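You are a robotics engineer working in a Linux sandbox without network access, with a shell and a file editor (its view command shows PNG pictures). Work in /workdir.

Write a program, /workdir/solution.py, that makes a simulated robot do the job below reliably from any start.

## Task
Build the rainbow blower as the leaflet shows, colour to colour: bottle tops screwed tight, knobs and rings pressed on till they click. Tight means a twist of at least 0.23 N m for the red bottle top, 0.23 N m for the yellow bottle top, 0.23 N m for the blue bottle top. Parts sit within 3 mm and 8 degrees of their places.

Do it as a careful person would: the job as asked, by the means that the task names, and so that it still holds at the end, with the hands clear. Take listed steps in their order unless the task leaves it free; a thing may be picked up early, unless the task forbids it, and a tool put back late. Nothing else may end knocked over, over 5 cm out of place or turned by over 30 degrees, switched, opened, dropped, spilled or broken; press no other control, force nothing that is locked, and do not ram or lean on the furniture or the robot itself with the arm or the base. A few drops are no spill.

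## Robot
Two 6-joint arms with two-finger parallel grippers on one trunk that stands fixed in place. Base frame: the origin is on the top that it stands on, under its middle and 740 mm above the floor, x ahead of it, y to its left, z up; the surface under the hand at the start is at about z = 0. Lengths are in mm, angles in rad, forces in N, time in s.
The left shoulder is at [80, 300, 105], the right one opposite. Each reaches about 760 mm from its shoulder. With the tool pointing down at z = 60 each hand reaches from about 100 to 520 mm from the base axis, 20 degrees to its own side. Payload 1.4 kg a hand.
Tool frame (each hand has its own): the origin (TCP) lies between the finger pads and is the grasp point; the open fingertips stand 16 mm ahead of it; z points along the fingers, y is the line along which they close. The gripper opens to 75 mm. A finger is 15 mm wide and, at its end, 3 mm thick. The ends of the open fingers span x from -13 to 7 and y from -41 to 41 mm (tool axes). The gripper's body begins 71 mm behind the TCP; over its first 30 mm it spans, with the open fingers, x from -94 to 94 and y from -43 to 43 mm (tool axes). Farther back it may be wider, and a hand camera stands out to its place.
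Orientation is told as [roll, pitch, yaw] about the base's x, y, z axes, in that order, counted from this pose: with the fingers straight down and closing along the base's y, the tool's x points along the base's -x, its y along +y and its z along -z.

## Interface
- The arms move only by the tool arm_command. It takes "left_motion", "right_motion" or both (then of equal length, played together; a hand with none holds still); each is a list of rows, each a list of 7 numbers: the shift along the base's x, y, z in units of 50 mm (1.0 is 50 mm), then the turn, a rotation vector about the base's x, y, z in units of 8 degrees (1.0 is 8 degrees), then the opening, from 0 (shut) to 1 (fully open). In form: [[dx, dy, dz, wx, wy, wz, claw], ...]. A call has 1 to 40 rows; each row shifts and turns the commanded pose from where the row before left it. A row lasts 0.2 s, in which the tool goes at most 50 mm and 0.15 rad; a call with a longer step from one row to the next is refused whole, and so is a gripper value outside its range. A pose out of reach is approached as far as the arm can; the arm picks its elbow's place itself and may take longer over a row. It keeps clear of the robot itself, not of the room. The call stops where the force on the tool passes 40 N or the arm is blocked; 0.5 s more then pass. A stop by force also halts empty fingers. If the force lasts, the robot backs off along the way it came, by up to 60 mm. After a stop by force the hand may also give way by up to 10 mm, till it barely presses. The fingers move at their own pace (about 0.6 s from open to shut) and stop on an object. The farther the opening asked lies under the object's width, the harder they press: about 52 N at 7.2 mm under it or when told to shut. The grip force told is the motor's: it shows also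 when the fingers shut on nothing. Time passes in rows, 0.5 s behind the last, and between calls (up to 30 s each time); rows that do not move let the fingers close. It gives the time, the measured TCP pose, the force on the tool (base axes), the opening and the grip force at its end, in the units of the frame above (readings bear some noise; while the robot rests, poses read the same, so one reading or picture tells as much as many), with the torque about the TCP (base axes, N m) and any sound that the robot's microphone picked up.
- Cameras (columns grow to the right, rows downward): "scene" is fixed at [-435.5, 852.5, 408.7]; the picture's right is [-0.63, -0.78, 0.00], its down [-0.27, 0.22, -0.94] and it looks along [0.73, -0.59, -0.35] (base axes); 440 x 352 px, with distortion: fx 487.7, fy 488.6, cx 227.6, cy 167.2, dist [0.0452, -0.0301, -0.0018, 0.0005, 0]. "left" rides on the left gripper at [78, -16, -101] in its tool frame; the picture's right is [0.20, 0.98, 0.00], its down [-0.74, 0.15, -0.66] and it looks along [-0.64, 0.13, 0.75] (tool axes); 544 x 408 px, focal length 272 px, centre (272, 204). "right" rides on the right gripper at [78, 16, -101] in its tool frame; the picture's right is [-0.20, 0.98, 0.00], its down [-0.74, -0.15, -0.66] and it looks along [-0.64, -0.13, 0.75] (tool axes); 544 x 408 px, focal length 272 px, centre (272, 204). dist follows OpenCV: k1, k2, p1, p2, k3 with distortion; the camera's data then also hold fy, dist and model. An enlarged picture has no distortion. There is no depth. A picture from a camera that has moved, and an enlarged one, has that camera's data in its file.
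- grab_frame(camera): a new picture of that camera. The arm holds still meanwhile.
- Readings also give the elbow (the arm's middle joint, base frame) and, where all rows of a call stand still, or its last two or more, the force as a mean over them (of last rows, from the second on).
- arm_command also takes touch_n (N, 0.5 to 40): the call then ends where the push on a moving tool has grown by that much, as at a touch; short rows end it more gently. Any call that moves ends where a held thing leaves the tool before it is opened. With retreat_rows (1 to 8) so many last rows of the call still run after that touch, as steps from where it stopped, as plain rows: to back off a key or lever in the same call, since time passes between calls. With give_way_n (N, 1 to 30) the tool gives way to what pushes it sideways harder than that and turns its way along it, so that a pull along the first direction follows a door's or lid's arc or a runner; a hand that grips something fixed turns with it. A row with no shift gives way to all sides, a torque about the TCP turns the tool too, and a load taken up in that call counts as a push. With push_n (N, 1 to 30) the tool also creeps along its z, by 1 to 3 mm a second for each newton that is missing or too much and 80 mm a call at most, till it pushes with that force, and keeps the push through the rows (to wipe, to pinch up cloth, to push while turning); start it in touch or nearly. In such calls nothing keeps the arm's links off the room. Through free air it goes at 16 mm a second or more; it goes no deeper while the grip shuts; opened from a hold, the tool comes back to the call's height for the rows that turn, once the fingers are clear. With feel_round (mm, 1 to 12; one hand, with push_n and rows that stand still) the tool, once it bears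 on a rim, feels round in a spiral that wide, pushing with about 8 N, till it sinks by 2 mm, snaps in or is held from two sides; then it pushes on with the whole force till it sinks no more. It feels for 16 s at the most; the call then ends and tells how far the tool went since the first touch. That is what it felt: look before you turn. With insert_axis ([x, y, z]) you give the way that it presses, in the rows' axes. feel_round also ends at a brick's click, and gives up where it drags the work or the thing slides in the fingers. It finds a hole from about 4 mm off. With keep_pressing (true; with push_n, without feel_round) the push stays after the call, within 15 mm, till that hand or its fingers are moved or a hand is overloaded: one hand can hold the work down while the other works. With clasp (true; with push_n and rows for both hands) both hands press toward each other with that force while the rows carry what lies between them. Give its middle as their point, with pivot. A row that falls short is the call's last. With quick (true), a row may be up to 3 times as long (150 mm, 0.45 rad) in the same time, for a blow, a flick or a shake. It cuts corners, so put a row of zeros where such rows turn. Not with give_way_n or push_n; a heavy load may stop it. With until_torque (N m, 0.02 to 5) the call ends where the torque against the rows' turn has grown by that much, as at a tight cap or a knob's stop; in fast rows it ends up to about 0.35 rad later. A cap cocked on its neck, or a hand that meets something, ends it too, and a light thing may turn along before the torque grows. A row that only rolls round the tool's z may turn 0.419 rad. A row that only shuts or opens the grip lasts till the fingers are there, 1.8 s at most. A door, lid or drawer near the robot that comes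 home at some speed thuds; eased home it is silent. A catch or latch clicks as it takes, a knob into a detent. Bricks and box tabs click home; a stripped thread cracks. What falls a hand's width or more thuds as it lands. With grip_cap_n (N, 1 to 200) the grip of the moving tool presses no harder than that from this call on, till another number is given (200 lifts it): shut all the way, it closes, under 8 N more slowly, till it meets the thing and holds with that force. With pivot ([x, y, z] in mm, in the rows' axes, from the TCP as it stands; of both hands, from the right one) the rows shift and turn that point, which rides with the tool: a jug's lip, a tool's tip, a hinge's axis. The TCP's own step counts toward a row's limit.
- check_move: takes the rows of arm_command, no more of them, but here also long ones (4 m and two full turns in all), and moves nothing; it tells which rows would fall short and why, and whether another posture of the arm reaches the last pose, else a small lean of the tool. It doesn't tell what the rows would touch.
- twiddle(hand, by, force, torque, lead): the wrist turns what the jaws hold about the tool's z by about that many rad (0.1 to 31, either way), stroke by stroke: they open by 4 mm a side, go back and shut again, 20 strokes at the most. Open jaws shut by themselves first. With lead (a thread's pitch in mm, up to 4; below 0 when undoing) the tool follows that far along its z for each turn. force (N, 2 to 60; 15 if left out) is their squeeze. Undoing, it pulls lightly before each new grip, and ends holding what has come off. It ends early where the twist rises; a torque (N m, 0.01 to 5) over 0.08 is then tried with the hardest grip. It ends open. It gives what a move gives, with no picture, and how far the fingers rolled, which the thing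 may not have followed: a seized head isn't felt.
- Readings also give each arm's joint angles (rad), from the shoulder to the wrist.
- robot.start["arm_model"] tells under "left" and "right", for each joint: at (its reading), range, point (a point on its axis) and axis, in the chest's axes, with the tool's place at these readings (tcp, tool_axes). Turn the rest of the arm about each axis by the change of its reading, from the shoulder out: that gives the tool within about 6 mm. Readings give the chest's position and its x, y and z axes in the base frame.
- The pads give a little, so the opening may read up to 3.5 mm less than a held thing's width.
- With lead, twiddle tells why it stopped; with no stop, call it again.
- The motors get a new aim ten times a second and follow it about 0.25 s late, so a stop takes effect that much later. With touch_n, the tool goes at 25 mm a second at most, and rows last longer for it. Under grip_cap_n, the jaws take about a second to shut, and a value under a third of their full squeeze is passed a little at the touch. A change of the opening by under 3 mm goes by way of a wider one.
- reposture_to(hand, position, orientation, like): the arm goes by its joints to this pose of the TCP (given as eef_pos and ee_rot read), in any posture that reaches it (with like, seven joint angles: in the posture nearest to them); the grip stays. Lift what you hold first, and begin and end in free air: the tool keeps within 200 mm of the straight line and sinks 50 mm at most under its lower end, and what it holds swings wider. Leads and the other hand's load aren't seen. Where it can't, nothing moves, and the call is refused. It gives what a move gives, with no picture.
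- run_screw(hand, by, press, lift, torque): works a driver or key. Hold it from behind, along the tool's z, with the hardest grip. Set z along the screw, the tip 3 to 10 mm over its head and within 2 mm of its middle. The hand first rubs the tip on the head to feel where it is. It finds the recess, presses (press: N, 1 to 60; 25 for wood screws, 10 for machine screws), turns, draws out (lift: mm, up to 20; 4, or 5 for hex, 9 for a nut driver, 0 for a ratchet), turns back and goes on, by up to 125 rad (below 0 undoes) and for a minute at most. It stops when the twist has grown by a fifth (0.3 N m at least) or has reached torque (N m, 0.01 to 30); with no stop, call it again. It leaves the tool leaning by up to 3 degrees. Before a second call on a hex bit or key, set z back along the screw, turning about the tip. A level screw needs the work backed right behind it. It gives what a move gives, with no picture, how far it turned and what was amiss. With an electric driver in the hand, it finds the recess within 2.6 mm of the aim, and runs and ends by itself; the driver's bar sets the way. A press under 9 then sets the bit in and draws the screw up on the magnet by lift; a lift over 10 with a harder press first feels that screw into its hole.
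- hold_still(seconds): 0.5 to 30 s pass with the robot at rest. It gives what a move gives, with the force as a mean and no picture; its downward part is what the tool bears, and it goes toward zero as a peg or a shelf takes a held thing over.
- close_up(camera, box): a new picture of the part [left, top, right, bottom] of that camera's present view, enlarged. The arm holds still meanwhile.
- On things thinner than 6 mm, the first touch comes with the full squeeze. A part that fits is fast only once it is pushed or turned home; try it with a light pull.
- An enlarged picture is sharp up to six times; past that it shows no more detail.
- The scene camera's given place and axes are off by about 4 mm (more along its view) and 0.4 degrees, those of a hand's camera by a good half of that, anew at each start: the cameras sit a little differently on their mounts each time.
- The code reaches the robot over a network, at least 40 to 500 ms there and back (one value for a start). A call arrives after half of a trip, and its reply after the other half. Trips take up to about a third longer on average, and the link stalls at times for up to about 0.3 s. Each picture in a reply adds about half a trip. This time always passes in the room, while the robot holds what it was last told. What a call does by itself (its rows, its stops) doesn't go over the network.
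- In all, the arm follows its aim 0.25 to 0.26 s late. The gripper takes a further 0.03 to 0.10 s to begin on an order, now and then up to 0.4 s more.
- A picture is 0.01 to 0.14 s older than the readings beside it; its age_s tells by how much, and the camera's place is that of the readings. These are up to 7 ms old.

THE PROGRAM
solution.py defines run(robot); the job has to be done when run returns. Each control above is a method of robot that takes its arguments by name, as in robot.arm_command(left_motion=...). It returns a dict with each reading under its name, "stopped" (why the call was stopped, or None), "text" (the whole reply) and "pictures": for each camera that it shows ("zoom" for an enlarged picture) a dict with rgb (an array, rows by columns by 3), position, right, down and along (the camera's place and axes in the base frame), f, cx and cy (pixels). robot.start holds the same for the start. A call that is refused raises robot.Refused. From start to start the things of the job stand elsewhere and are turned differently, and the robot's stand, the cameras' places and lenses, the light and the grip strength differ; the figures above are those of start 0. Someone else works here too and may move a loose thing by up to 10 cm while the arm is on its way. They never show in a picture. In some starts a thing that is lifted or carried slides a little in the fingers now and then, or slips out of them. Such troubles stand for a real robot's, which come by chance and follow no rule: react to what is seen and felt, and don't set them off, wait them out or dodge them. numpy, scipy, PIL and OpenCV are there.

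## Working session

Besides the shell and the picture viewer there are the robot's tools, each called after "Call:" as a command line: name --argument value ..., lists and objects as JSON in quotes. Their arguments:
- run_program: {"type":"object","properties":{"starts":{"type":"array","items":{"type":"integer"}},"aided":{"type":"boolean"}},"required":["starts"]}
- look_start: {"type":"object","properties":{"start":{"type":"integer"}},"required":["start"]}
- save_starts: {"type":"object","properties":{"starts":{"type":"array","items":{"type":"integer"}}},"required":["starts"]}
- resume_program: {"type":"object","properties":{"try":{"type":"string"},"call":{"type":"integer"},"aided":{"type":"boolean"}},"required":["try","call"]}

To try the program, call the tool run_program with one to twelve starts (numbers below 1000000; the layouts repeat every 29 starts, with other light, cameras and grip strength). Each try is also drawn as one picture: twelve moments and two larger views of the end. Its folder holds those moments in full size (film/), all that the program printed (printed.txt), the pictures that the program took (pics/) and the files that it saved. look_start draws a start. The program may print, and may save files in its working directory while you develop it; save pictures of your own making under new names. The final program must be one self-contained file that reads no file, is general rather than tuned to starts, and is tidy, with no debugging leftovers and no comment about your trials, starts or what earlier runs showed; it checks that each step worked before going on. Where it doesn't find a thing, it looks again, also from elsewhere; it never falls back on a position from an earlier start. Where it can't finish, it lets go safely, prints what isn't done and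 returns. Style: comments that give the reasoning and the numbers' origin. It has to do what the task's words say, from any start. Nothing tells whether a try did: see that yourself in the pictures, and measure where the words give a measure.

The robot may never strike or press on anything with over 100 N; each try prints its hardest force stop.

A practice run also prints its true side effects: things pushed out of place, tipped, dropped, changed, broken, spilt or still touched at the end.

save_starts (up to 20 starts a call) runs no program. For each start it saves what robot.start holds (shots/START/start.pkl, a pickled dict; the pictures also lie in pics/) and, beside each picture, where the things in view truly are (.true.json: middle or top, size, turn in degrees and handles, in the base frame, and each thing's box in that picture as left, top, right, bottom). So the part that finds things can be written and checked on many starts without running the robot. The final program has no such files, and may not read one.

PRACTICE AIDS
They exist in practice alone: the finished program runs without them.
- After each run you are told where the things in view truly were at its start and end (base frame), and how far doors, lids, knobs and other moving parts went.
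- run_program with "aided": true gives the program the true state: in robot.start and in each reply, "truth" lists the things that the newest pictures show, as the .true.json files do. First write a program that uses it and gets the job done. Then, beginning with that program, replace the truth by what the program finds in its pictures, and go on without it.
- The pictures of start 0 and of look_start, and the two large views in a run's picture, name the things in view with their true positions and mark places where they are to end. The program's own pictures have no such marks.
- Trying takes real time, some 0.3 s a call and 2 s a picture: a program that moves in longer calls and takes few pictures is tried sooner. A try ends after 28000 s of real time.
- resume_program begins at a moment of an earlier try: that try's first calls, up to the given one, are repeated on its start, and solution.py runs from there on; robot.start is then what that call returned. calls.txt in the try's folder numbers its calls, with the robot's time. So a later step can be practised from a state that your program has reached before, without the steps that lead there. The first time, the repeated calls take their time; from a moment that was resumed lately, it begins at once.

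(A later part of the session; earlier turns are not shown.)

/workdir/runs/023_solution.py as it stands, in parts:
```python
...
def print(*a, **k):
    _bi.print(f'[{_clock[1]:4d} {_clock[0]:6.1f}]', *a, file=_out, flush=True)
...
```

```bash
cd /workdir && cat src/40_vision.py
```

```text
# ---------------------------------------------------------------------------------------------
# Seeing
# ---------------------------------------------------------------------------------------------

MAT_TINT = np.array([-0.22, 0.])      # log(red / green), log(blue / green) of the mat in white light
# A finger in the hand frame, slice by slice: z, its far edge in x, its thickness. The near edge is
# at x = -7.
FINGER = [(-16., 5., 2.5), (12., 31., 7.), (54., 92., 23.5), (72., 94., 23.5)]


def tints(rgb):
    logs = np.log(rgb + 6)            # the 6 keeps the grain of dark pixels from passing for colour
    return logs[..., 0] - logs[..., 1], logs[..., 2] - logs[..., 1]


def is_mat(a, b, _brightness=None):
    return (a < -0.13) & (a > -0.35) & (abs(b) < 0.12)


def mat_balance(rgb):
    """Gains that undo the light's and the camera's cast, and the mat's brightness in red."""
    a, b = tints(rgb[::4, ::4].astype(np.float32))
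    mat = (a < -0.09) & (abs(b) < 0.25)
    if mat.mean() < 0.03:
        return np.ones(3, np.float32), float(np.median(rgb[..., 0]))
    cast_a, cast_b = np.clip(np.array([np.median(a[mat]), np.median(b[mat])]) - MAT_TINT, -0.15, 0.15)
    gains = np.exp(-np.float32([cast_a, 0, cast_b]))
    return gains, float(np.median(rgb[::4, ::4, 0][mat]) * gains[0])


class View:
    """A picture of a hand camera, and where that camera truly was."""

    def __init__(self, arm, picture, whole=None):
        self.arm = arm
        # The camera's told place and the hand's reading agree within 1.5 mm, unless the arm has crept on.
        told = camera_pose(picture) @ inverse(arm.told_mount)
        if norm(gap(told, hand_pose(arm.side, arm.read))[:3]) > 2:
            arm.read = joints_for(arm.side, told)
        self.read = arm.read
        # An enlarged picture may show no mat, and takes its balance from the whole one.
        self.gains, self.mat = (whole.gains, whole.mat) if whole else mat_balance(picture['rgb'])
        self.rgb = picture['rgb'].astype(np.float32) * self.gains
        self.size = np.array(self.rgb.shape[1::-1])
        self.focal, self.centre = picture['f'], np.array([picture['cx'], picture['cy']]) - 0.5
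        self.sightings = []
        self.opening = arm.opening
        self.locate()

    def locate(self):
        """Places the view by what is now known of the arm's errors."""
        self.pose = self.arm.camera(self.read, self.arm.error)
        self.axes, self.eye = self.pose[:3, :3], self.pose[:3, 3]
        self.hand_pose = self.arm.pose_at(self.read)
        self.hand, self.blobs = self.hand_mask(self.opening), {}

    def project(self, points):
        local = (points - self.eye) @ self.axes
        return local[..., :2] / np.maximum(local[..., 2:], 1) * self.focal + self.centre

    def depth(self, points):
        return (points - self.eye) @ self.axes[:, Z]

    def rays(self, pixels):
        flat = (pixels - self.centre) / self.focal
        return np.concatenate([flat, np.ones(flat.shape[:-1] + (1,))], -1) @ self.axes.T

    def on_level(self, pixels, height):
        rays = self.rays(pixels)
        return self.eye + rays * ((height - self.eye[Z]) / np.minimum(rays[..., 2:], -0.02))

    def hand_mask(self, opening):
        """The pixels that the gripper may hide, with 1.2 mm to spare."""
        rail = max(40, opening / 2 + 23)
        solids = [np.array([(x, y, z) for x in (-6, 94) for y in (-rail, rail) for z in (68, 86)])]
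        for way in (-1, 1):
            slices = [[(x, way * (opening / 2 + y), z) for x in (-7, far) for y in (0, thick)]
                      for z, far, thick in FINGER]
            solids += [np.array(low + high) for low, high in zip(slices[:-1], slices[1:])]
        mask = np.zeros(self.rgb.shape[:2], np.uint8)
        for solid in solids:
            grown = (solid[:, None] + 1.2 * np.vstack([np.eye(3), -np.eye(3)])).reshape(-1, 3)
            outline = np.clip(self.project(apply(self.hand_pose, grown)), -2e4, 2e4)
            cv2.fillConvexPoly(mask, cv2.convexHull(np.int32(np.round(outline))), 1)
        return mask > 0

    def shows(self, pixels, border=0):
        """Whether pixels are inside the picture and not behind the gripper."""
        inside = ((pixels >= border) & (pixels <= self.size - 1 - border)).all(-1)
        column, row = np.moveaxis(np.int32(np.clip(np.round(pixels), 0, self.size - 1)), -1, 0)
        return inside & ~self.hand[row, column]

    def clearness(self, points):
        """From 0 to 1: how well it would show a part at each of these points."""
        shown = self.shows(self.project(points), 20) & (self.depth(points) > 50)
        return shown * np.exp(-(norm(points - self.eye) / 450) ** 4)

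    def blur(self, point):
        """By how much the view may misplace a part there, for the errors left after calibration."""
        return 5 + (norm(point - self.eye) / 75) ** 2

    def sample(self, pixels):
        pixels = pixels.astype(np.float32)
        return cv2.remap(self.rgb, pixels[..., 0], pixels[..., 1], cv2.INTER_LINEAR,
                         borderMode=cv2.BORDER_REPLICATE)

    def strength(self, rgb, colour):
        """Above 0 where pixels have that colour. The limits lie between the tints of the paints
        (red 1.2, -0.1; yellow 0.2, -1.4; blue -0.55, 0.6), the wood (0.4, -0.6) and the mat."""
        a, b = tints(rgb)
        if colour == RED:
            return a + np.minimum(b, 0) - 0.35
        if colour == YELLOW:
            return -b - 1.6 * np.maximum(a, 0) - 0.3
        if colour == BLUE:
            return b - 0.25
        neutral = 3 * np.minimum(np.minimum(a + 0.11, 0.2 - a), 0.25 - abs(b))
        return np.minimum(neutral, np.log((rgb[..., 0] + 1) / (1.05 * self.mat)))

    def on_mat(self, place, radius):
        """Whether there is mat around a place; there is none round the leaflet's drawings."""
        pixels = self.project(place * [1, 1, 0] + np.vstack([CIRCLE * (radius + 8), CIRCLE * (radius + 25)]))
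        return is_mat(*tints(self.sample(pixels[None])[0, self.shows(pixels)])).sum() > 9

    def patches(self, colour):
        """The picture's connected patches of a colour, numbered from 1."""
        if colour not in self.blobs:
            mask = np.uint8((self.strength(self.rgb, colour) > 0) & ~self.hand)
            # Closing bridges glints on a bottle top and the holes in a valve's flange.
            mask = cv2.morphologyEx(mask, cv2.MORPH_CLOSE, np.ones((3, 3), np.uint8))
            self.blobs[colour] = cv2.connectedComponents(mask)[1].astype(np.int16)
        return self.blobs[colour]

    def near(self, thing, things):
        """Those of the things that may hide this one or adjoin it in the picture."""
        def cone(item):
            to = item.place + item.pose[:3, Z] * item.tubes[:, 5].max() / 2 - self.eye
            return unit(to), np.hypot(item.radius, item.tubes[:, 5].max() / 2) / norm(to)
        way, width = cone(thing)
        return [other for other in things if other is not thing
                and norm(cone(other)[0] - way) < 1.2 * (cone(other)[1] + width)]


class Match:
    """Compares the pixels that a thing should colour in a view with those that have its colour."""

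    def __init__(self, view, thing, others=()):
        self.score = self.shown = 0.
        self.numbers = self.due = self.seen = []
        corners = [(x * r, y * r, z) for r, *ends in thing.tubes[:, 3:6]
                   for x in (-1, 1) for y in (-1, 1) for z in ends]
        corners = apply(thing.pose, np.array(corners))
        if view.depth(corners).min() < 20:
            return
        spots = view.project(corners)
        low, high = spots.min(0), spots.max(0)
        low, high, step = low - 0.15 * (high - low), high + 0.15 * (high - low), (high - low).max() / 44
        step = max(1, int(step))
        pixels = np.mgrid[int(low[0]):int(high[0]) + 1:step,
                          int(low[1]):int(high[1]) + 1:step].reshape(2, -1).T
        _, colour, owner = cast([thing, *others], view.eye, view.rays(pixels))
        due = (colour == thing.colour) & (owner == 0)
        whole = cast([thing], view.eye, view.rays(pixels))[1] == thing.colour if others else due
        judged = view.shows(pixels) & (colour != UNSURE) & ((colour != thing.colour) | due)
        pixels, due = pixels[judged], due[judged]
        if due.sum() < 8:
            return
        numbers = view.patches(thing.colour)[pixels[:, 1], pixels[:, 0]]
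        self.numbers = np.unique(numbers[due & (numbers > 0)])
        seen = np.isin(numbers, self.numbers)
        self.score = (seen & due).sum() / (seen | due).sum()
        self.shown = due.sum() / max(1, whole.sum())
        self.due, self.seen = pixels[due], pixels[seen]


def slide_onto(view, thing, others=(), patch=None):
    """Shifts a guess on its level till its paint is centred on a patch, or on what it overlaps."""
    match = Match(view, thing, others)
    for _ in range(3):
        patch = match.seen if patch is None else patch
        if not len(patch) or not len(match.due):
            break
        middle = thing.paint_middle
        aim = view.project(middle) + patch.mean(0) - match.due.mean(0)
        thing.pose = shift(*(view.on_level(aim, middle[Z]) - middle)) @ thing.pose
        match, patch = Match(view, thing, others), None
    return match


def outline(view, thing, others):
    """Points on the thing (in its frame) where its paint ends against something else, with the
    outward direction in the picture and the paint's colour."""
    if thing.colour == WHITE:              # its sides stand out too, by brightness if not by tint
        thing = thing.at(thing.pose)
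        thing.tubes[:, 6] = WHITE
    eye = (view.eye - thing.place) @ thing.pose[:3, :3]
    points, ways, colours = [], [], []
    for x, y, inner, outer, foot, top, colour in thing.tubes[thing.tubes[:, 6] >= 0]:
        before = len(points)
        per_mm = view.focal / norm(eye - [x, y, foot]) / 3            # one point in three pixels
        for radius in {inner, outer} - {0}:
            turn = np.linspace(0, 2 * np.pi, int(np.clip(2 * np.pi * radius * per_mm, 24, 100)), False)
            for z in (foot, top) if top - foot > 0.3 else (top,):
                points += list(np.c_[x + radius * np.cos(turn), y + radius * np.sin(turn), z + 0 * turn])
                ways += list(np.c_[-np.sin(turn), np.cos(turn), 0 * turn])
        away = np.hypot(eye[X] - x, eye[Y] - y)
        if away > outer and top - foot > 3:                           # the two sides of the wall
            for way in (-1, 1):
                turn = np.arctan2(eye[Y] - y, eye[X] - x) + way * np.arccos(outer / away)
                for z in np.linspace(foot, top, int(np.clip((top - foot) * per_mm / 2, 2, 16)) + 2)[1:-1]:
                    points.append((x + outer * np.cos(turn), y + outer * np.sin(turn), z))
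                    ways.append((0, 0, 1))
        colours += [int(colour)] * (len(points) - before)
    points, ways, colours = np.array(points), np.array(ways), np.array(colours)
    placed = apply(thing.pose, points)
    pixels, depth = view.project(placed), view.depth(placed)
    normals = unit(view.project(apply(thing.pose, points + 0.05 * ways)) - pixels)[:, ::-1] * [1, -1]

    def beside(distance):
        return cast([thing, *others], view.eye, view.rays(pixels + distance * normals))

    (_, left, left_owner), (_, right, right_owner) = beside(0.6), beside(-0.6)
    flipped = (left == colours) & (left_owner == 0)
    keep = flipped != ((right == colours) & (right_owner == 0))
    normals[flipped] *= -1
    (out_depth, outside, _), (_, inside, owner) = beside(2.5), beside(-1.5)
    keep &= (inside == colours) & (owner == 0) & (outside != colours) & (outside != UNSURE)
    keep &= (out_depth > depth - 3) & (depth > 20) & view.shows(pixels, 4)
    return points[keep], normals[keep], colours[keep]


def find_edges(view, pixels, normals, colours, reach):
    """How far along each normal the paint really ends, within reach pixels, and whether it does."""
    steps = np.arange(-reach - 1.5, reach + 1.6, 0.5)
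    profile = view.sample(pixels[:, None] + steps[:, None] * normals[:, None])
    paint = np.zeros(profile.shape[:2], np.float32)
    for colour in set(colours):
        paint[colours == colour] = np.clip(view.strength(profile[colours == colour], colour), -0.3, 0.3)
    # White is bright in every channel. The running maximum from outside fills the flange's holes.
    white = np.clip(np.log((profile[colours == WHITE].min(-1) + 6) / (view.mat + 6)), -0.6, 0.7)
    paint[colours == WHITE] = np.maximum.accumulate(white[:, ::-1], axis=1)[:, ::-1]
    drop, steps = paint[:, :-6] - paint[:, 6:], steps[3:-3]
    best = (drop * (1 - 0.5 * abs(steps) / reach)).argmax(1)
    found, offsets = drop[np.arange(len(best)), best] > 0.15, steps[best]
    # The edge lies where a blurred pixel is half paint and half background.
    steps = np.arange(-2.5, 2.51, 0.25)
    for _ in range(3):
        profile = view.sample(pixels[:, None] + (offsets[:, None] + steps)[..., None] * normals[:, None])
        dull = np.where(colours == WHITE, 0.5, 0.85)[:, None, None]     # hue counts more than shade
        profile = profile - dull * profile.mean(-1, keepdims=True)
        outside = profile[:, -3:].mean(1, keepdims=True)
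        contrast = profile[:, :3].mean(1, keepdims=True) - outside
        share = ((profile - outside) * contrast).sum(-1) / ((contrast ** 2).sum(-1) + 1e-6)
        offsets = offsets + np.clip((np.clip(share, 0, 1)[:, 2:-2].mean(1) - 0.5) * 4.25, -1.2, 1.2)
    return offsets, found


class Fit:
    """Moves a thing till its outline lies on the edges in the views.

    doubt: how far the first guess may be off, in shift and turn along the base's axes.
    reaches: how far to look for the edges in each round, in pixels of a whole picture.
    A seventh unknown is the width by which blur and glare seem to swell the paint."""

    def __init__(self, views, thing, others, doubt, reaches=(5, 3, 2)):
        guess, swell = thing.pose, 0.
        prior = np.diag(1 / np.r_[doubt, 0.3] ** 2)
        self.support, self.count, self.certainty = 0., 0, np.zeros((6, 6))
        for reach in reaches:
            edges, expected = [], 0
            for view in views:
                points, normals, colours = outline(view, thing, view.near(thing, others))
                expected += len(points)
                if len(points):
                    zoom = np.sqrt(view.focal / 272)
                    pixels = view.project(apply(thing.pose, points))
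                    offsets, found = find_edges(view, pixels, normals, colours, round(reach * zoom ** 2))
                    edges.append((view, zoom, points[found], normals[found],
                                  (pixels + offsets[:, None] * normals)[found]))
            if sum(len(edge[2]) for edge in edges) < 8:
                self.support, self.count = 0., 0
                return
            for width in np.maximum(reach / np.array([2, 3.5, 5, 6.5]), 0.45):
                matrix, vector, self.count = np.zeros((7, 7)), np.zeros(7), 0
                for view, zoom, points, normals, targets in edges:
                    placed = apply(thing.pose, points)
                    local = (placed - view.eye) @ view.axes
                    miss = ((targets - view.project(placed)) * normals).sum(1) / zoom - swell
                    slope = np.c_[normals, -(normals * local[:, :2]).sum(1) / local[:, Z]] @ view.axes.T
                    slope *= view.focal / local[:, 2:] / zoom
                    slope = np.c_[slope, np.cross(placed - thing.place, slope), np.ones(len(miss))]
                    weight = 1 / (1 + (miss / width) ** 2) ** 2 / (1.5 * width) ** 2
                    matrix += slope.T @ (slope * weight[:, None])
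                    vector += slope.T @ (weight * miss)
                    self.count += int((abs(miss) < 0.8).sum())
                # Nothing shows how a round thing is turned about its own axis; that stays as it is.
                spin = np.r_[0, 0, 0, thing.pose[:3, Z], 0] * (0 if thing.kind == 'box' else 1e3)
                step = np.linalg.solve(matrix + prior + np.outer(spin, spin), vector + prior @ np.r_[gap(thing.pose, guess), -swell])
                thing.pose, swell = nudge(thing.pose, step[:6]), swell + step[6]
            self.support = self.count / expected
        # What the edges alone say about the pose, as the inverse of a covariance.
        self.certainty = matrix[:6, :6] - np.outer(matrix[6, :6], matrix[6, :6]) / (matrix[6, 6] + prior[6, 6])


def spot_upright(view, slack, known=()):
    """All upright parts and box fittings that the view shows besides known ones, each with its Fit.

    slack: by how much the view's height over the table may be wrong."""
    found = []
    for colour in (*COLOURS, WHITE):
        patches = view.patches(colour)
        areas = np.bincount(patches.ravel())
        explained = {0, *(number for shade, number in known if shade == colour)}
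        for number in np.argsort(-areas):
            if number in explained or areas[number] < 24:
                continue
            pixels = np.argwhere(patches == number)[:, ::-1]
            tried = []
            for kind in ['valve'] if colour == WHITE else set(SHAPES) - {'valve'}:
                level = BOX_TOP if kind in ('socket', 'spindle') else 0.
                thing = Thing(kind, colour, np.eye(4))
                place = view.on_level(pixels.mean(0), level + thing.paint_height)
                if norm(place - view.eye) > 620:
                    continue
                across = np.ptp(view.on_level(pixels, level + thing.paint_height)
                                @ unit(np.cross(place - view.eye, [0, 0, 1]) + 1e-6))
                if 0.6 < across / (2 * thing.radius) < 1.45 and (level or view.on_mat(place, thing.radius)):
                    thing.pose = shift(place[X], place[Y], level)
                    tried.append((slide_onto(view, thing, patch=pixels).score, level, thing))
            fitted = []
            for score, level, thing in sorted(tried, key=lambda entry: -entry[0])[:2]:
                if score > 0.3:
                    fit = Fit([view], thing, [], [30, 30, slack / 2, slack / 600, slack / 600, 1])
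                    match = Match(view, thing)
                    if (match.score > 0.58 and match.shown > 0.6 and fit.support > 0.5
                            and abs(thing.place[Z] - level) < slack + 8):
                        fitted.append((match.score + fit.support - abs(thing.place[Z] - level) / slack / 5,
                                       thing, fit, match))
            if fitted:
                _, thing, fit, match = max(fitted, key=lambda entry: entry[0])
                explained |= set(match.numbers)
                found.append((thing, fit))
    return found


def collar_share(view, bottle):
    """How much of a bottle top's collar shows in its colour, clear of the band."""
    near = 1.3 * np.mgrid[-2:3, -2:3].reshape(2, -1).T * view.focal / view.depth(bottle.place)
    pixels = (view.project(apply(bottle.pose, COLLAR))[:, None] + near).reshape(-1, 2)
    band = bottle.grown(1.5).meet(view.eye, view.rays(pixels))[0]
    painted = view.strength(view.sample(pixels[None])[0], bottle.colour) > 0
    return (painted & view.shows(pixels) & np.isinf(band)).reshape(len(COLLAR), -1).any(1).mean()


def likelihood(view, part, level):
    """What speaks for or against a pose, besides the fit of its outline."""
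    worth = 0.05 * is_upright(part) - abs(part.lowest - level) / 60      # few things float or sink
    if part.kind == 'bottle':
        # The band looks the same from both ends. A bottle top that lies freely has its neck down,
        # 79 degrees from upright; any pose past that needs the collar as a witness.
        collar = min(collar_share(view, part) / 0.25, 1)
        worth += 0.2 * collar - 0.7 * (1 - collar) * (tilt(part.pose) > 84 * DEG)
    return worth


def spot_anyhow(view, part, patch, others, levels):
    """The pose of a part that lies any way round on one of these levels, and how well it suits a
    patch in a close-up: about 2 at best."""
    tried = []
    for level in levels:
        for angle in np.array([0, 30, 60, 90, 105, 140, 180]) * DEG:
            for towards in TURNS[::4] if 0 < angle < np.pi else [0]:
                guess = part.at(part.lying(angle, towards, np.array([0, 0, level])))
                middle = guess.paint_middle
                guess.pose = shift(*view.on_level(patch.mean(0), middle[Z]) - middle) @ guess.pose
                tried.append((slide_onto(view, guess, others, patch).score, level, guess))
    tried.sort(key=lambda entry: -entry[0])
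    rated = []
    for _, level, guess in tried[:10] + [entry for entry in tried[10:] if tilt(entry[2].pose) == 0]:
        fit = Fit([view], guess, others, [20, 20, 10, 0.2, 0.2, 0.2], (8, 5, 3, 2, 1))
        worth = fit.support * (fit.count > 25) + Match(view, guess, others).score
        for seen in [guess] + [part.at(guess.pose @ END_FOR_END)] * (part.kind == 'bottle'):
            # One view tells distance poorly, so a small gap to the level is closed along the ray.
            ray, sunk = seen.middle - view.eye, (level - seen.lowest) * (abs(level - seen.lowest) < 12)
            rated.append((worth + likelihood(view, seen, level), shift(*ray * sunk / ray[Z]) @ seen.pose))
    rated.sort(key=lambda entry: -entry[0])
    worth, pose = rated[0]
    shown = Match(view, part.at(pose), others).shown       # many poses suit a part that is half hidden
    note('anyhow', str(part), [(round(float(w), 2), round(tilt(p) / DEG), round(p[Z, 3])) for w, p in rated[:4]], shown, rated[0][1][:3, 2:].T)
    return worth - 1.2 * max(0, 0.7 - shown), pose


def best_cover(view, thing, poses):
    """The first of these poses that puts most of the thing's painted rims on their colour."""
    cover = np.zeros(len(poses))
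    for x, y, inner, outer, foot, top, colour in thing.tubes[thing.tubes[:, 6] >= 0]:
        rim = CIRCLE[::3] * max(outer - 1.5, (inner + outer) / 2) + [x, y, 0]
        rim[::2, Z], rim[1::2, Z] = foot + 0.1 * (top - foot), top - 0.1 * (top - foot)
        pixels = view.project(apply(poses, rim))
        column, row = np.moveaxis(np.int32(np.clip(pixels, 0, view.size - 1)), -1, 0)
        painted = view.patches(int(colour))[row, column] > 0
        cover += (view.shows(pixels) * np.where(painted, 1, -0.3)).sum(-1)
    return poses[cover.argmax()]


def guesses_near(view, part, others):
    """Poses to try for a part that may show up to 24 mm beside its mapped place, the best first."""
    nearby = shift(*np.array(sorted(np.mgrid[-24:25:2, -24:25:2].reshape(2, -1).T, key=norm)).T)
    guesses = [part.at(part.pose), part.at(best_cover(view, part, nearby @ part.pose)), part]
    slide_onto(view, guesses[0], others)
    return [guess.pose for guess in sorted(guesses, key=lambda guess: -Match(view, guess, others).score)]


def find_mount(arm, views):
    """Corrects the camera's place on the gripper by where it sees the open fingertips.

    The fingers stay put from view to view, so they are dark where every view is dark."""
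    view = views[0]
    across, along = np.meshgrid(np.arange(-22, 22, 0.25), np.arange(22, -26, -0.25))
    matrix, vector = np.zeros((3, 3)), np.zeros(3)
    for way in (-1, 1):
        tip = np.array([-4.7, way * (FULL_OPENING / 2 + 1), -15.7])      # its rounded corner
        end, root = view.project(apply(view.hand_pose, np.array([tip, tip + [0, 2 * way, 20]])))
        up = unit(end - root)
        pixels = end + across[..., None] * [-up[1], up[0]] + along[..., None] * up
        levels = np.array([v.sample(pixels)[..., 1] / v.mat for v in views])
        level = levels.max(0)
        limit = (np.median(level[:20]) + np.percentile(level[-30:], 10)) / 2
        numbers = cv2.connectedComponents(np.uint8(level < limit))[1]
        finger = numbers == np.bincount(numbers[-1], numbers[-1] > 0).argmax()
        row = np.argmax(finger.sum(1) >= 10)                  # 2.5 pixels: the tip's own width
        if not 4 < row < len(finger) - 20 or finger[row + 16].sum() > 70:
            return
        ray = view.rays(pixels[row, int(np.flatnonzero(finger[row + 8]).mean())])
        ray = unit(ray @ view.hand_pose[:3, :3])
        square = np.eye(3) - np.outer(ray, ray)
        matrix += square
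        vector += square @ tip
    place = np.linalg.solve(matrix, vector)
    if norm(place - arm.mount[:3, 3]) < 12:    # five times the mount's usual error
        arm.mount = make_pose(arm.mount[:3, :3], place)
```

```bash
cd /workdir && cat tools/seg.sh; cat tools/hist.py; cat tools/calls.py; for d in runs/023_start*; do echo == $d; grep -n "TROUBLE\|built\|Not done" $d/out.txt; done; ls runs/023_start6 | grep -v "^p0"
```

```text
#!/bin/bash
# seg.sh run from to [exclude-regex]
awk -F'[][]' -v lo=$2 -v hi=$3 '{split($2,a," "); if (a[1]>=lo && a[1]<=hi) print}' /workdir/runs/$1/out.txt | grep -vE "${4:-trim|settle|turn}" | sed -E 's/^\[ *([0-9]+) +[0-9.]+\] +\.? ?/\1 /' | cut -c1-140
"""hist.py run name-substring: prints the calls at which a thing's true pose changed"""
import json,sys,pickle,numpy as np
run,key=sys.argv[1],sys.argv[2]
L=[json.loads(l) for l in open(f'/workdir/runs/{run}/log.jsonl')]
last={}
lo=int(sys.argv[3]) if len(sys.argv)>3 else 0; hi=int(sys.argv[4]) if len(sys.argv)>4 else 10**9
for r in L:
    for t in r.get('truth') or []:
        if key in t['name']:
            d={k:v for k,v in t.items() if k not in('box','name','size','handles') and 'box' not in k}
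            s=json.dumps(d)
            c=np.array(t.get('middle',t.get('top',t.get('centre',[0,0,0]))),float)
            if t['name'] not in last or np.abs(last[t['name']]-c).max()>1.5:
                if lo<=r['n']<=hi: print(r['n'],r['call'],t['name'],s[:200])
                last[t['name']]=c
"""calls.py run from to: readings and rows of each arm_command"""
import json,sys,numpy as np
L=[json.loads(l) for l in open(f'/workdir/runs/{sys.argv[1]}/log.jsonl')]
for r in L[int(sys.argv[2])-1:int(sys.argv[3])]:
    if r['call']!='arm_command': print(r['n'],r['call']);continue
    s='left' if 'left_motion' in r['args'] else 'right';m=np.array(r['args'][s+'_motion'])
    print(r['n'],s[0],len(m),'d',np.round(m.sum(0)[:6]*[50,50,50,8,8,8]).astype(int).tolist(),'c%.0f'%(m[-1,6]*75),'->',r[s+'_eef_pos'],np.round(np.degrees(r[s+'_ee_rot'])).astype(int).tolist(),'F',np.round(r[s+'_force']).astype(int).tolist(),'op',r[s+'_opening'],
      (np.round(r[s+'_joint angles'],2).tolist() if len(sys.argv)>4 else ''),(r['stopped'] or '')[:70],r.get(s+' hand out of reach, approached as far as the arm can','')[:70])
== runs/023_start10
722:[ 698 1195.4] TROUBLE red ring: the left arm would have to go beyond its reach
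783:[ 739 1258.9] The blower is built.
== runs/023_start14
215:[ 172  215.3] TROUBLE yellow valve: the check valve is not where it was
770:[ 721  913.1] The blower is built.
== runs/023_start15
130:[ 164  261.4] TROUBLE red knob: the red knob has not clicked
134:[ 172  271.1] TROUBLE red knob: the right arm is held up on its way
232:[ 265  387.5] TROUBLE blue valve: the left hand is held up short of its aim
244:[ 277  399.2] TROUBLE blue valve: the left hand is held up short of its aim
333:[ 352  518.1] TROUBLE red bottle: the red bottle top is not where it was
841:[ 871 1356.4] The blower is built.
== runs/023_start16
55:[  92  178.4] TROUBLE red knob: the red knob is not where it was
173:[ 154  279.8] TROUBLE blue knob: the blue knob sits 3 mm and 2 degrees off
841:[ 777 1387.6] The blower is built.
== runs/023_start17
693:[ 744 1179.3] The blower is built.
== runs/023_start18
799:[ 823 1312.1] The blower is built.
== runs/023_start20
722:[ 762 1116.7] The blower is built.
== runs/023_start21
694:[ 736 1133.7] The blower is built.
== runs/023_start5
771:[ 798 1091.9] The blower is built.
== runs/023_start6
425:[ 474  640.9] TROUBLE yellow bottle: the yellow bottle top is not where it was
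753:[ 805 1038.4] The blower is built.
== runs/023_start8
648:[ 705 1001.3] TROUBLE blue pad: the blue terry pad sits 4 mm and 8 degrees off
776:[ 823 1125.5] The blower is built.
== runs/023_start9
739:[ 788 1301.1] The blower is built.
calls.txt
film
film.png
log.jsonl
out.txt
pics
printed.txt
solution.py
start.pkl
```

```bash
cd /workdir && cat runs/023_start15/printed.txt; tools/seg.sh 023_start15 140 200 xxx; python3 tools/calls.py 023_start15 150 175; python3 tools/hist.py 023_start15 "red knob"
```

```text
red knob: the red knob has not clicked | red knob: the right arm is held up on its way | blue valve: the left hand is held up short of its aim | blue valve: the left hand is held up short of its aim | red bottle: the red bottle top is not where it was | The blower is built.
real 2026 cpu 75 sim 1356 calls 871
140 lower [0.49, -1.69, 2.16] [0.0, -0.2, 0.7] 
141 lower [0.49, -1.69, 2.29] [0.9, 0.4, 1.2] 
142 lower [0.49, -1.69, 2.06] [0.2, -0.3, 0.7] 
143 lower [0.49, -1.69, 2.14] [0.9, -0.2, 1.0] 
144 lower [0.57, -1.94, 1.54] [1.6, 0.0, 1.3] 
145 lower [0.57, -1.94, 1.71] [0.5, 0.1, 2.0] 
146 lower [0.57, -1.94, 1.59] [0.9, 0.3, 1.5] 
147 lower [0.57, -1.94, 1.56] [0.8, 0.4, 1.4] 
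148 lower [0.57, -1.94, 1.66] [-0.3, -0.3, 2.2] 
149 lower [0.57, -1.94, 1.61] [0.2, -0.2, 2.0] 
150 lower [0.57, -1.94, 1.44] [1.3, -0.6, 1.3] 
151 lower [0.57, -1.94, 1.51] [0.1, 0.5, 1.6] 
152 lower [0.57, -1.94, 1.59] [-0.7, -0.1, 1.9] 
153 lower [0.57, -1.94, 1.54] [0.9, -0.1, 1.7] 
154 lower [0.57, -1.94, 1.56] [0.1, -0.8, 1.8] 
155 lower [0.57, -1.94, 1.54] [0.8, -0.4, 1.7] 
156 lower [0.57, -1.94, 1.74] [0.2, -0.4, 2.5] 
157 lower [0.57, -1.94, 1.49] [-0.2, -0.6, 1.5] 
158 lower [0.57, -1.94, 1.56] [-0.2, 0.1, 1.8] 
159 lower [0.57, -1.94, 1.49] [0.6, -0.6, 1.5] 
160 lower [0.57, -1.94, 1.46] [0.5, -0.7, 1.4] 
161 lower [0.57, -1.94, 1.51] [-0.1, -0.5, 1.6] 
162 lower [0.57, -1.94, 1.61] [0.7, 0.3, 2.0] 
163 lower [0.57, -1.94, 1.36] [1.0, -0.1, 1.0] 
164 TROUBLE red knob: the red knob has not clicked
165 relax short [0.1, -0.5, -0.1] 
169 regrip 2.19 left 15
170 relax short [-1.0, -1.7, -0.5] 
172 TROUBLE red knob: the right arm is held up on its way
172 regrip 2.19 left 15
175 box 0.94 422 [-0.1, -2.47, -0.04, -0.01, -0.59, -0.24]
176 sight red knob 0.9 128 [-1.62, 0.0, 1.35, -0.11, 0.26, 0.0]
176 regrip 2.14 left 15
178 box 0.93 416 [-0.34, -0.03, -0.12, 0.03, -0.47, 0.07]
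179 sight red knob 0.84 121 [-1.41, 0.12, 1.39, 0.03, 0.25, -0.0]
180 settle [2.33, -2.08, 3.61]
182 settle [-1.11, 1.65, -3.98]
183 settle [0.13, -0.43, 0.78]
183 trim [0.13, -0.43]
184 box 0.87 328 [1.36, 0.63, -0.2, 0.03, -0.43, 0.18]
185 sight red knob 0.83 121 [-1.71, 0.21, 1.36, 0.05, -0.04, 0.0]
186 settle [-0.2, 0.18, 0.52]
186 trim [-0.2, 0.18]
187 gripped 22.8 [-0.1, 0.05, 0.57]
187 lower [-0.53, -1.32, 0.61] [0.3, -0.3, 1.0] 
188 lower [-0.5, -0.97, 0.16] [-0.3, -1.0, 4.3] snap
192 box 0.9 383 [-0.82, -0.31, -0.06, 0.05, -0.41, -0.05]
193 sight red knob 0.83 118 [-1.4, 0.48, -0.03, 0.68, 1.79, 0.0]
193 confirm [-0.49, -1.17, 0.38] 2.29
193 STEP valve red
193 choose 4.02 left 15 [474.61, 322.04, -0.12] None
196 sight check valve 0.96 206 [3.14, -0.25, -2.26, -0.16, 0.26, -0.0]
197 settle [-5.17, -0.0, -3.16]
198 settle [1.39, 0.16, 2.66]
198 trim [1.39, 0.16]
200 sight check valve 0.84 174 [-0.01, 0.86, -1.54, -0.1, 0.21, -0.0]
150 r 4 d [0, -1, -4, 0, 0, 0] c0 -> [201.0, 171.6, 62.3] [2, -19, 62] F [1, -1, 1] op 23.0   
151 r 4 d [-1, -1, -4, 0, 0, 0] c0 -> [201.0, 171.6, 62.3] [2, -19, 62] F [0, 0, 2] op 23.0   
152 r 4 d [-1, -1, -4, 0, 0, 0] c0 -> [201.0, 171.6, 62.3] [2, -19, 62] F [-1, 0, 2] op 23.0   
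153 r 4 d [-1, -2, -4, 0, 0, 0] c0 -> [201.0, 171.6, 62.3] [2, -19, 62] F [1, 0, 2] op 23.0   
154 r 4 d [-1, -2, -4, 0, 0, 0] c0 -> [201.0, 171.6, 62.3] [2, -19, 62] F [0, -1, 2] op 23.0   
155 r 4 d [-1, -2, -4, 0, 0, 0] c0 -> [201.0, 171.6, 62.3] [2, -19, 62] F [1, 0, 2] op 23.0   
156 r 4 d [-1, -2, -4, 0, 0, 0] c0 -> [201.0, 171.6, 62.3] [2, -19, 62] F [0, 0, 2] op 23.0   
157 r 4 d [-1, -2, -4, 0, 0, 0] c0 -> [201.0, 171.6, 62.3] [2, -19, 62] F [0, -1, 2] op 23.0   
158 r 4 d [-1, -2, -4, 0, 0, 0] c0 -> [201.0, 171.6, 62.3] [2, -19, 62] F [0, 0, 2] op 23.0   
159 r 4 d [-1, -2, -4, 0, 0, 0] c0 -> [201.0, 171.6, 62.3] [2, -19, 62] F [1, -1, 2] op 23.0   
160 r 4 d [-1, -2, -3, 0, 0, 0] c0 -> [201.0, 171.6, 62.3] [2, -19, 62] F [0, -1, 1] op 23.0   
161 r 4 d [-1, -2, -3, 0, 0, 0] c0 -> [201.0, 171.6, 62.3] [2, -19, 62] F [0, 0, 2] op 23.0   
162 r 4 d [-1, -2, -3, 0, 0, 0] c0 -> [201.0, 171.6, 62.3] [2, -19, 62] F [1, 0, 2] op 23.0   
163 r 4 d [-1, -2, -3, 0, 0, 0] c0 -> [201.0, 171.6, 62.3] [2, -19, 62] F [1, 0, 1] op 23.0   
164 r 4 d [-1, -2, -3, 0, 0, 0] c0 -> [201.0, 171.6, 62.3] [2, -19, 62] F [0, 0, 2] op 23.0   
165 l 1 d [3, 0, 10, 0, 0, 0] c75 -> [235.2, 300.4, 161.3] [0, 0, 0] F [0, 0, 0] op 75.1   row 1 (row 1: the arm would meet the other arm; short by 10.0 mm and 0
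166 reposture_to
167 r 2 d [0, 0, 0, 0, 0, 0] c0 -> [201.0, 171.6, 62.3] [2, -19, 62] F [2, -1, 1] op 23.0   
168 r 2 d [0, 0, 0, 0, 0, 0] c34 -> [200.9, 171.6, 62.2] [2, -19, 62] F [0, -3, 0] op 34.4   
169 r 2 d [7, 24, 33, 0, 0, 0] c34 -> [206.0, 186.7, 88.8] [2, -17, 63] F [1, 2, 2] op 34.4   
170 r 17 d [44, -455, 212, -11, 15, -63] c34 -> [280.8, 121.7, 136.5] [2, -15, 50] F [-1, -2, 0] op 34.4   row 3 (row 3: joint 4 at its end (1 is at the shoulder); short by 11.0
171 reposture_to
172 reposture_to
173 r 14 d [-45, -422, 28, -8, 12, -50] c34 -> [236.1, -298.1, 163.6] [0, 0, 0] F [1, 1, 1] op 34.4   
174 l 5 d [-33, -118, -72, -4, -10, -22] c42 -> [205.1, 180.7, 94.8] [-3, -11, -22] F [1, 0, 1] op 42.1   
175 grab_frame
```

View /workdir/runs/023_start15/film.png

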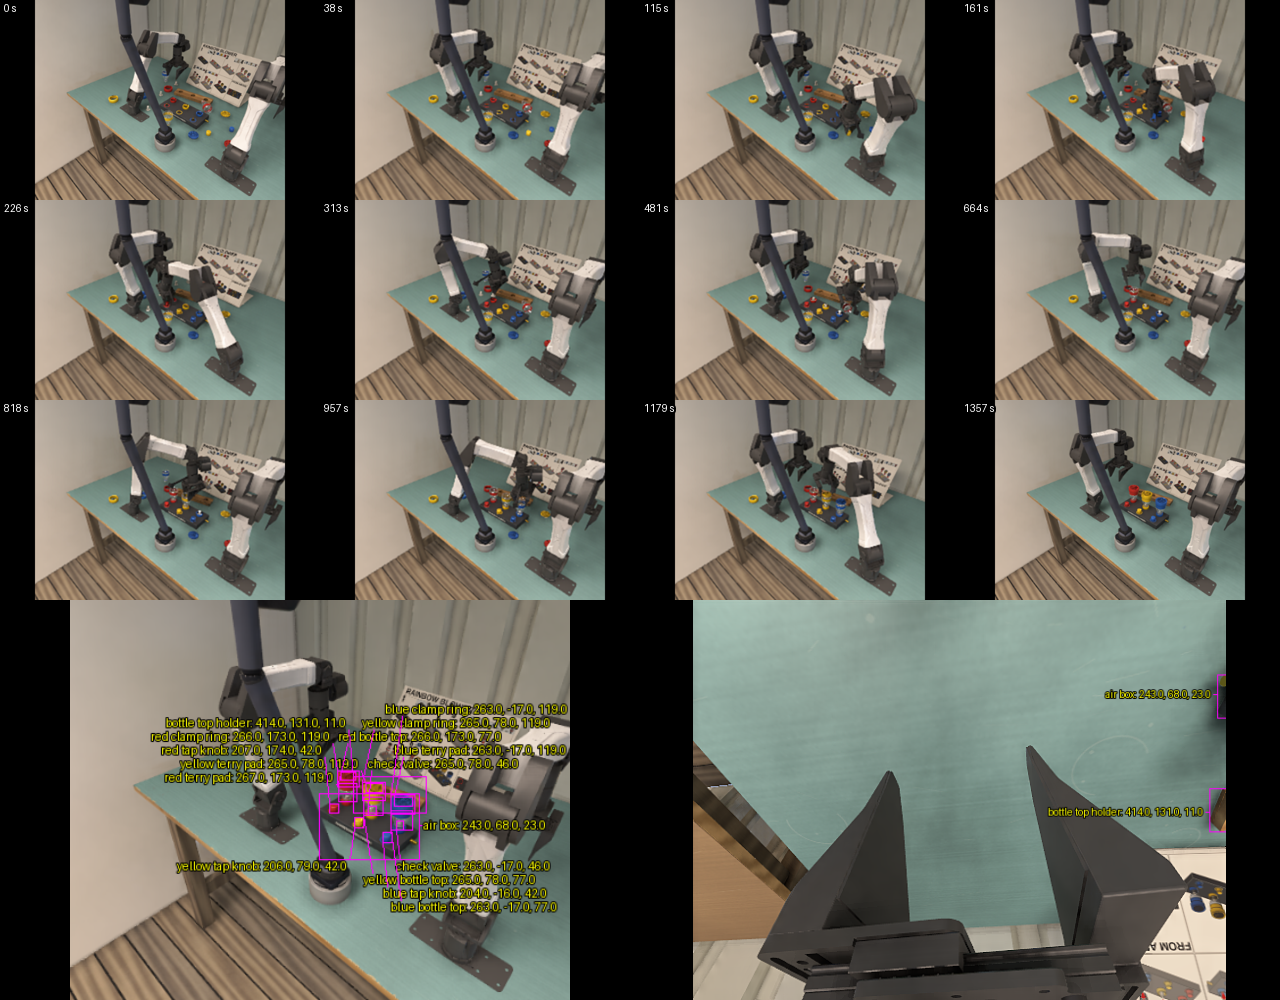

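```bash
cd /workdir && python3 - <<'E'
import json
L=[json.loads(l) for l in open('runs/023_start15/log.jsonl')]
for n in (128,132,136,140,150,164,165,170):
    r=L[n-1]; print(n,r['call'],r['text'][:1100].replace('\n',' | ') if 'text' in r else None); print()
E
tools/seg.sh 023_start15 100 141 xxx
```

```text
128 arm_command time_s: 202.9 | left_eef_pos: [235.2, 300.4, 161.3] | left_ee_rot: [-0.005, 0.002, -0.003] | left_force: [0.2, 0.1, -0.5] | left_mean force: [-0.23, -0.14, -0.06] | left_torque: [0.0, 0.02, 0.0] | left_opening: 75.1 | left_gripper_force: 0.1 | left_joint angles: [-0.005, -0.19, 0.0, 1.854, 1.48, 1.566, -0.009] | left_elbow: [29.6, 299.9, 364.1] | right_eef_pos: [201.4, 171.7, 63.6] | right_ee_rot: [0.042, -0.332, 1.089] | right_force: [1.2, 0.3, 1.2] | right_mean force: [0.21, 0.33, 0.73] | right_torque: [-0.08, -0.01, -0.01] | right_opening: 23.0 | right_gripper_force: 37.0 | right_joint angles: [1.271, 0.763, 0.0, 1.014, 1.031, 1.588, 0.171] | right_elbow: [118.2, -111.5, 295.1] | right joints allow a turn about the tool's z of: [0.0, -2.269] | chest position: [0.1, -0.2, 105.0] | chest axes: [[1.0, 0.0, 0.0], [0.0, 1.0, 0.0], [0.0, 0.0, 1.0]]

132 arm_command time_s: 209.4 | left_eef_pos: [235.2, 300.4, 161.3] | left_ee_rot: [-0.005, 0.002, -0.003] | left_force: [0.3, -0.8, 0.2] | left_mean force: [-0.01, 0.05, -0.32] | left_torque: [0.02, 0.0, -0.01] | left_opening: 75.1 | left_gripper_force: 0.0 | left_joint angles: [-0.005, -0.19, 0.0, 1.854, 1.48, 1.566, -0.009] | left_elbow: [29.6, 299.9, 364.1] | right_eef_pos: [201.1, 171.5, 63.2] | right_ee_rot: [0.042, -0.332, 1.091] | right_force: [1.1, 0.3, 0.4] | right_mean force: [0.23, 0.25, 1.21] | right_torque: [-0.05, 0.0, 0.04] | right_opening: 23.0 | right_gripper_force: 36.4 | right_joint angles: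 [1.271, 0.763, 0.0, 1.014, 1.031, 1.588, 0.171] | right_elbow: [118.2, -111.5, 295.1] | right joints allow a turn about the tool's z of: [0.0, -2.269] | chest position: [0.1, -0.2, 105.0] | chest axes: [[1.0, 0.0, 0.0], [0.0, 1.0, 0.0], [0.0, 0.0, 1.0]]

136 arm_command time_s: 215.9 | left_eef_pos: [235.2, 300.4, 161.3] | left_ee_rot: [-0.005, 0.002, -0.003] | left_force: [0.1, 0.0, 0.0] | left_mean force: [-0.13, 0.33, 0.13] | left_torque: [-0.02, -0.03, 0.01] | left_opening: 75.1 | left_gripper_force: 0.1 | left_joint angles: [-0.005, -0.19, 0.0, 1.854, 1.48, 1.566, -0.009] | left_elbow: [29.6, 299.9, 364.1] | right_eef_pos: [201.1, 171.6, 63.0] | right_ee_rot: [0.042, -0.332, 1.091] | right_force: [-0.3, 0.9, 0.4] | right_mean force: [0.6, 0.22, 1.24] | right_torque: [-0.07, 0.03, 0.01] | right_opening: 23.0 | right_gripper_force: 35.9 | right_joint angles: [1.271, 0.763, 0.0, 1.014, 1.031, 1.588, 0.171] | right_elbow: [118.2, -111.5, 295.1] | right joints allow a turn about the tool's z of: [0.0, -2.269] | chest position: [0.1, -0.2, 105.0] | chest axes: [[1.0, 0.0, 0.0], [0.0, 1.0, 0.0], [0.0, 0.0, 1.0]]

140 arm_command time_s: 222.4 | left_eef_pos: [235.2, 300.4, 161.3] | left_ee_rot: [-0.005, 0.002, -0.003] | left_force: [0.2, 0.7, 0.9] | left_mean force: [-0.01, -0.02, 0.09] | left_torque: [-0.01, 0.01, -0.05] | left_opening: 75.1 | left_gripper_force: 0.1 | left_joint angles: [-0.005, -0.19, 0.0, 1.854, 1.48, 1.566, -0.009] | left_elbow: [29.6, 299.9, 364.1] | right_eef_pos: [201.0, 171.6, 62.5] | right_ee_rot: [0.042, -0.332, 1.089] | right_force: [0.0, -0.2, 0.7] | right_mean force: [0.26, -0.18, 1.05] | right_torque: [-0.04, 0.03, 0.04] | right_opening: 23.0 | right_gripper_force: 36.2 | right_joint angles: [1.271, 0.763, 0.0, 1.016, 1.03, 1.588, 0.171] |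 right_elbow: [118.2, -111.5, 295.1] | right joints allow a turn about the tool's z of: [0.0, -2.269] | chest position: [0.1, -0.2, 105.0] | chest axes: [[1.0, 0.0, 0.0], [0.0, 1.0, 0.0], [0.0, 0.0, 1.0]]

150 arm_command time_s: 238.5 | left_eef_pos: [235.2, 300.4, 161.3] | left_ee_rot: [-0.005, 0.002, -0.003] | left_force: [0.4, -0.3, 0.7] | left_mean force: [0.21, 0.13, -0.03] | left_torque: [0.0, -0.01, 0.02] | left_opening: 75.1 | left_gripper_force: 0.0 | left_joint angles: [-0.005, -0.19, 0.0, 1.854, 1.48, 1.566, -0.009] | left_elbow: [29.6, 299.9, 364.1] | right_eef_pos: [201.0, 171.6, 62.3] | right_ee_rot: [0.042, -0.332, 1.089] | right_force: [1.3, -0.6, 1.3] | right_mean force: [0.56, -0.19, 1.51] | right_torque: [-0.04, -0.02, 0.03] | right_opening: 23.0 | right_gripper_force: 36.0 | right_joint angles: [1.271, 0.763, 0.0, 1.016, 1.03, 1.588, 0.171] | right_elbow: [118.2, -111.5, 295.1] | right joints allow a turn about the tool's z of: [0.0, -2.269] | chest position: [0.1, -0.2, 105.0] | chest axes: [[1.0, 0.0, 0.0], [0.0, 1.0, 0.0], [0.0, 0.0, 1.0]]

164 arm_command time_s: 261.4 | left_eef_pos: [235.2, 300.4, 161.3] | left_ee_rot: [-0.005, 0.002, -0.003] | left_force: [0.1, 0.3, 0.6] | left_mean force: [0.12, 0.23, -0.12] | left_torque: [-0.01, -0.02, 0.0] | left_opening: 75.1 | left_gripper_force: 0.0 | left_joint angles: [-0.005, -0.19, 0.0, 1.854, 1.48, 1.566, -0.009] | left_elbow: [29.6, 299.9, 364.1] | right_eef_pos: [201.0, 171.6, 62.3] | right_ee_rot: [0.042, -0.332, 1.089] | right_force: [0.4, -0.4, 1.6] | right_mean force: [0.53, -0.17, 1.52] | right_torque: [0.02, -0.03, 0.05] | right_opening: 23.0 | right_gripper_force: 36.1 | right_joint angles: [1.271, 0.763, 0.0, 1.016, 1.03, 1.588, 0.171] | right_elbow: [118.2, -111.5, 295.1] | right joints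 allow a turn about the tool's z of: [0.0, -2.269] | chest position: [0.1, -0.2, 105.0] | chest axes: [[1.0, 0.0, 0.0], [0.0, 1.0, 0.0], [0.0, 0.0, 1.0]]

165 arm_command time_s: 262.4 | left_eef_pos: [235.2, 300.4, 161.3] | left_ee_rot: [-0.005, 0.002, -0.003] | left_force: [0.1, -0.5, -0.1] | left_torque: [-0.02, 0.02, 0.01] | left_opening: 75.1 | left_gripper_force: 0.1 | left_joint angles: [-0.005, -0.19, 0.0, 1.854, 1.48, 1.566, -0.009] | left_elbow: [29.6, 299.9, 364.1] | left hand out of reach, approached as far as the arm can: row 1 (row 1: the arm would meet the other arm; short by 10.0 mm and 0.0 rad) | right_eef_pos: [201.0, 171.6, 62.3] | right_ee_rot: [0.042, -0.332, 1.089] | right_force: [0.3, -0.5, 0.8] | right_torque: [-0.04, 0.0, 0.03] | right_opening: 23.0 | right_gripper_force: 36.5 | right_joint angles: [1.271, 0.763, 0.0, 1.016, 1.03, 1.588, 0.171] | right_elbow: [118.2, -111.5, 295.1] | left joints allow a turn about the tool's z of: [0.0, -0.524] | chest position: [0.1, -0.2, 105.0] | chest axes: [[1.0, 0.0, 0.0], [0.0, 1.0, 0.0], [0.0, 0.0, 1.0]]

170 arm_command time_s: 269.0 | left_eef_pos: [237.1, 302.8, 161.0] | left_ee_rot: [0.005, -0.007, -0.005] | left_force: [0.8, 0.3, -0.6] | left_torque: [0.05, -0.04, 0.01] | left_opening: 75.0 | left_gripper_force: 0.0 | left_joint angles: [-0.009, -0.19, 0.0, 1.854, 1.473, 1.576, -0.014] | left_elbow: [29.6, 299.9, 364.1] | right_eef_pos: [280.8, 121.7, 136.5] | right_ee_rot: [0.042, -0.263, 0.869] | right_force: [-1.0, -1.7, -0.5] | right_torque: [-0.02, -0.02, 0.01] | right_opening: 34.4 | right_gripper_force: 0.1 | right_joint angles: [1.075, 0.908, 0.0, 0.443, 1.524, 1.583, 0.199] | right_elbow: [167.2, -99.6, 269.0] | right hand out of reach, approached as far as the arm can: row 3 (row 3: joint 4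 at its end (1 is at the shoulder); short by 11.0 mm and 0.017 rad) | right joints allow a turn about the tool's z of: [1.92, -2.269] | chest position: [0.1, -0.2, 105.0] | chest axes: [[1.0, 0.0, 0.0], [0.0, 1.0, 0.0], [0.0, 0.0, 1.0]]

100 lower [-0.54, -0.68, 13.92] [1.0, 1.9, 6.8] 
101 relax  [0.8, 0.4, 0.1] and): it sank and bears again, or is held fro
102 felt [0.65, -0.01, 0.9] [0.4, -0.4, -0.3] snap
102 lower [0.78, -0.17, 0.69] [0.4, -0.4, -0.3] snap
105 box 0.86 262 [-0.1, -0.07, 1.05, 0.27, -0.33, 0.03]
106 sight blue knob 0.88 126 [-0.95, -1.08, 0.39, -1.17, 1.29, -0.0]
106 confirm [0.93, -0.75, 0.15] 2.17
106 STEP knob red
106 choose 6.53 right 22 [272.76, -259.74, -0.04] None
109 sight red knob 0.89 140 [2.9, 0.17, 1.44, 0.1, 0.07, -0.0]
110 settle [1.37, -0.49, -0.05]
110 trim [1.37, -0.49]
112 sight red knob 0.87 135 [-0.12, 0.31, 0.71, 0.07, -0.33, 0.0]
113 settle [0.2, -0.22, 2.0]
113 trim [0.2, -0.22]
114 gripped 23.0 [0.98, -0.21, 1.76]
118 sight red knob 0.97 61 [0.17, 0.49, 0.24, 1.95, -0.9, 0.0]
118 box 0.94 263 [-0.01, -1.22, -0.2, 0.08, -0.36, -0.11]
118 off [-0.71, 1.06, 38.48] 2.57
119 settle [-0.3, 1.3, 1.52]
119 trim [-0.3, 1.3]
121 sight red knob 0.93 51 [-0.17, -0.12, 0.12, 1.01, 0.1, 0.01]
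121 box 0.91 273 [-0.01, 0.18, -0.47, 0.14, -0.42, 0.01]
121 off [1.54, 0.22, 18.84] 0.69
122 settle [-1.0, -0.48, -0.66]
122 trim [-1.0, -0.48]
123 trim [-0.68, -0.59]
124 trim [0.23, 0.17]
124 lower [0.17, -0.22, 17.32] [-0.5, -2.8, 0.0] 
125 lower [0.64, -1.28, 11.33] [0.4, 2.1, 0.5] 
126 lower [0.92, -1.14, 6.71] [1.6, 0.9, 1.2] 
127 lower [0.36, -1.21, 3.76] [0.2, 0.0, 1.5] 
128 lower [0.37, -1.31, 3.39] [1.2, 0.3, 1.2] 
129 lower [0.37, -1.4, 3.26] [1.3, -0.1, 1.5] 
130 lower [0.47, -1.5, 3.14] [0.6, 0.1, 1.0] 
131 lower [0.48, -1.6, 3.06] [-0.2, 1.4, 1.1] 
132 lower [0.57, -1.6, 2.79] [1.1, 0.3, 0.4] 
133 lower [0.47, -1.6, 2.94] [0.4, -1.3, 1.4] 
134 lower [0.47, -1.6, 3.06] [0.7, 0.2, 1.9] 
135 lower [0.47, -1.6, 2.74] [0.7, 0.3, 1.0] 
136 lower [0.47, -1.6, 2.59] [-0.3, 0.9, 0.4] 
137 lower [0.48, -1.6, 2.81] [0.1, 0.3, 1.7] 
138 lower [0.48, -1.6, 2.89] [0.3, 0.1, 2.0] 
139 lower [0.49, -1.69, 2.44] [0.1, -0.4, 1.8] 
140 lower [0.49, -1.69, 2.16] [0.0, -0.2, 0.7] 
141 lower [0.49, -1.69, 2.29] [0.9, 0.4, 1.2] 
```

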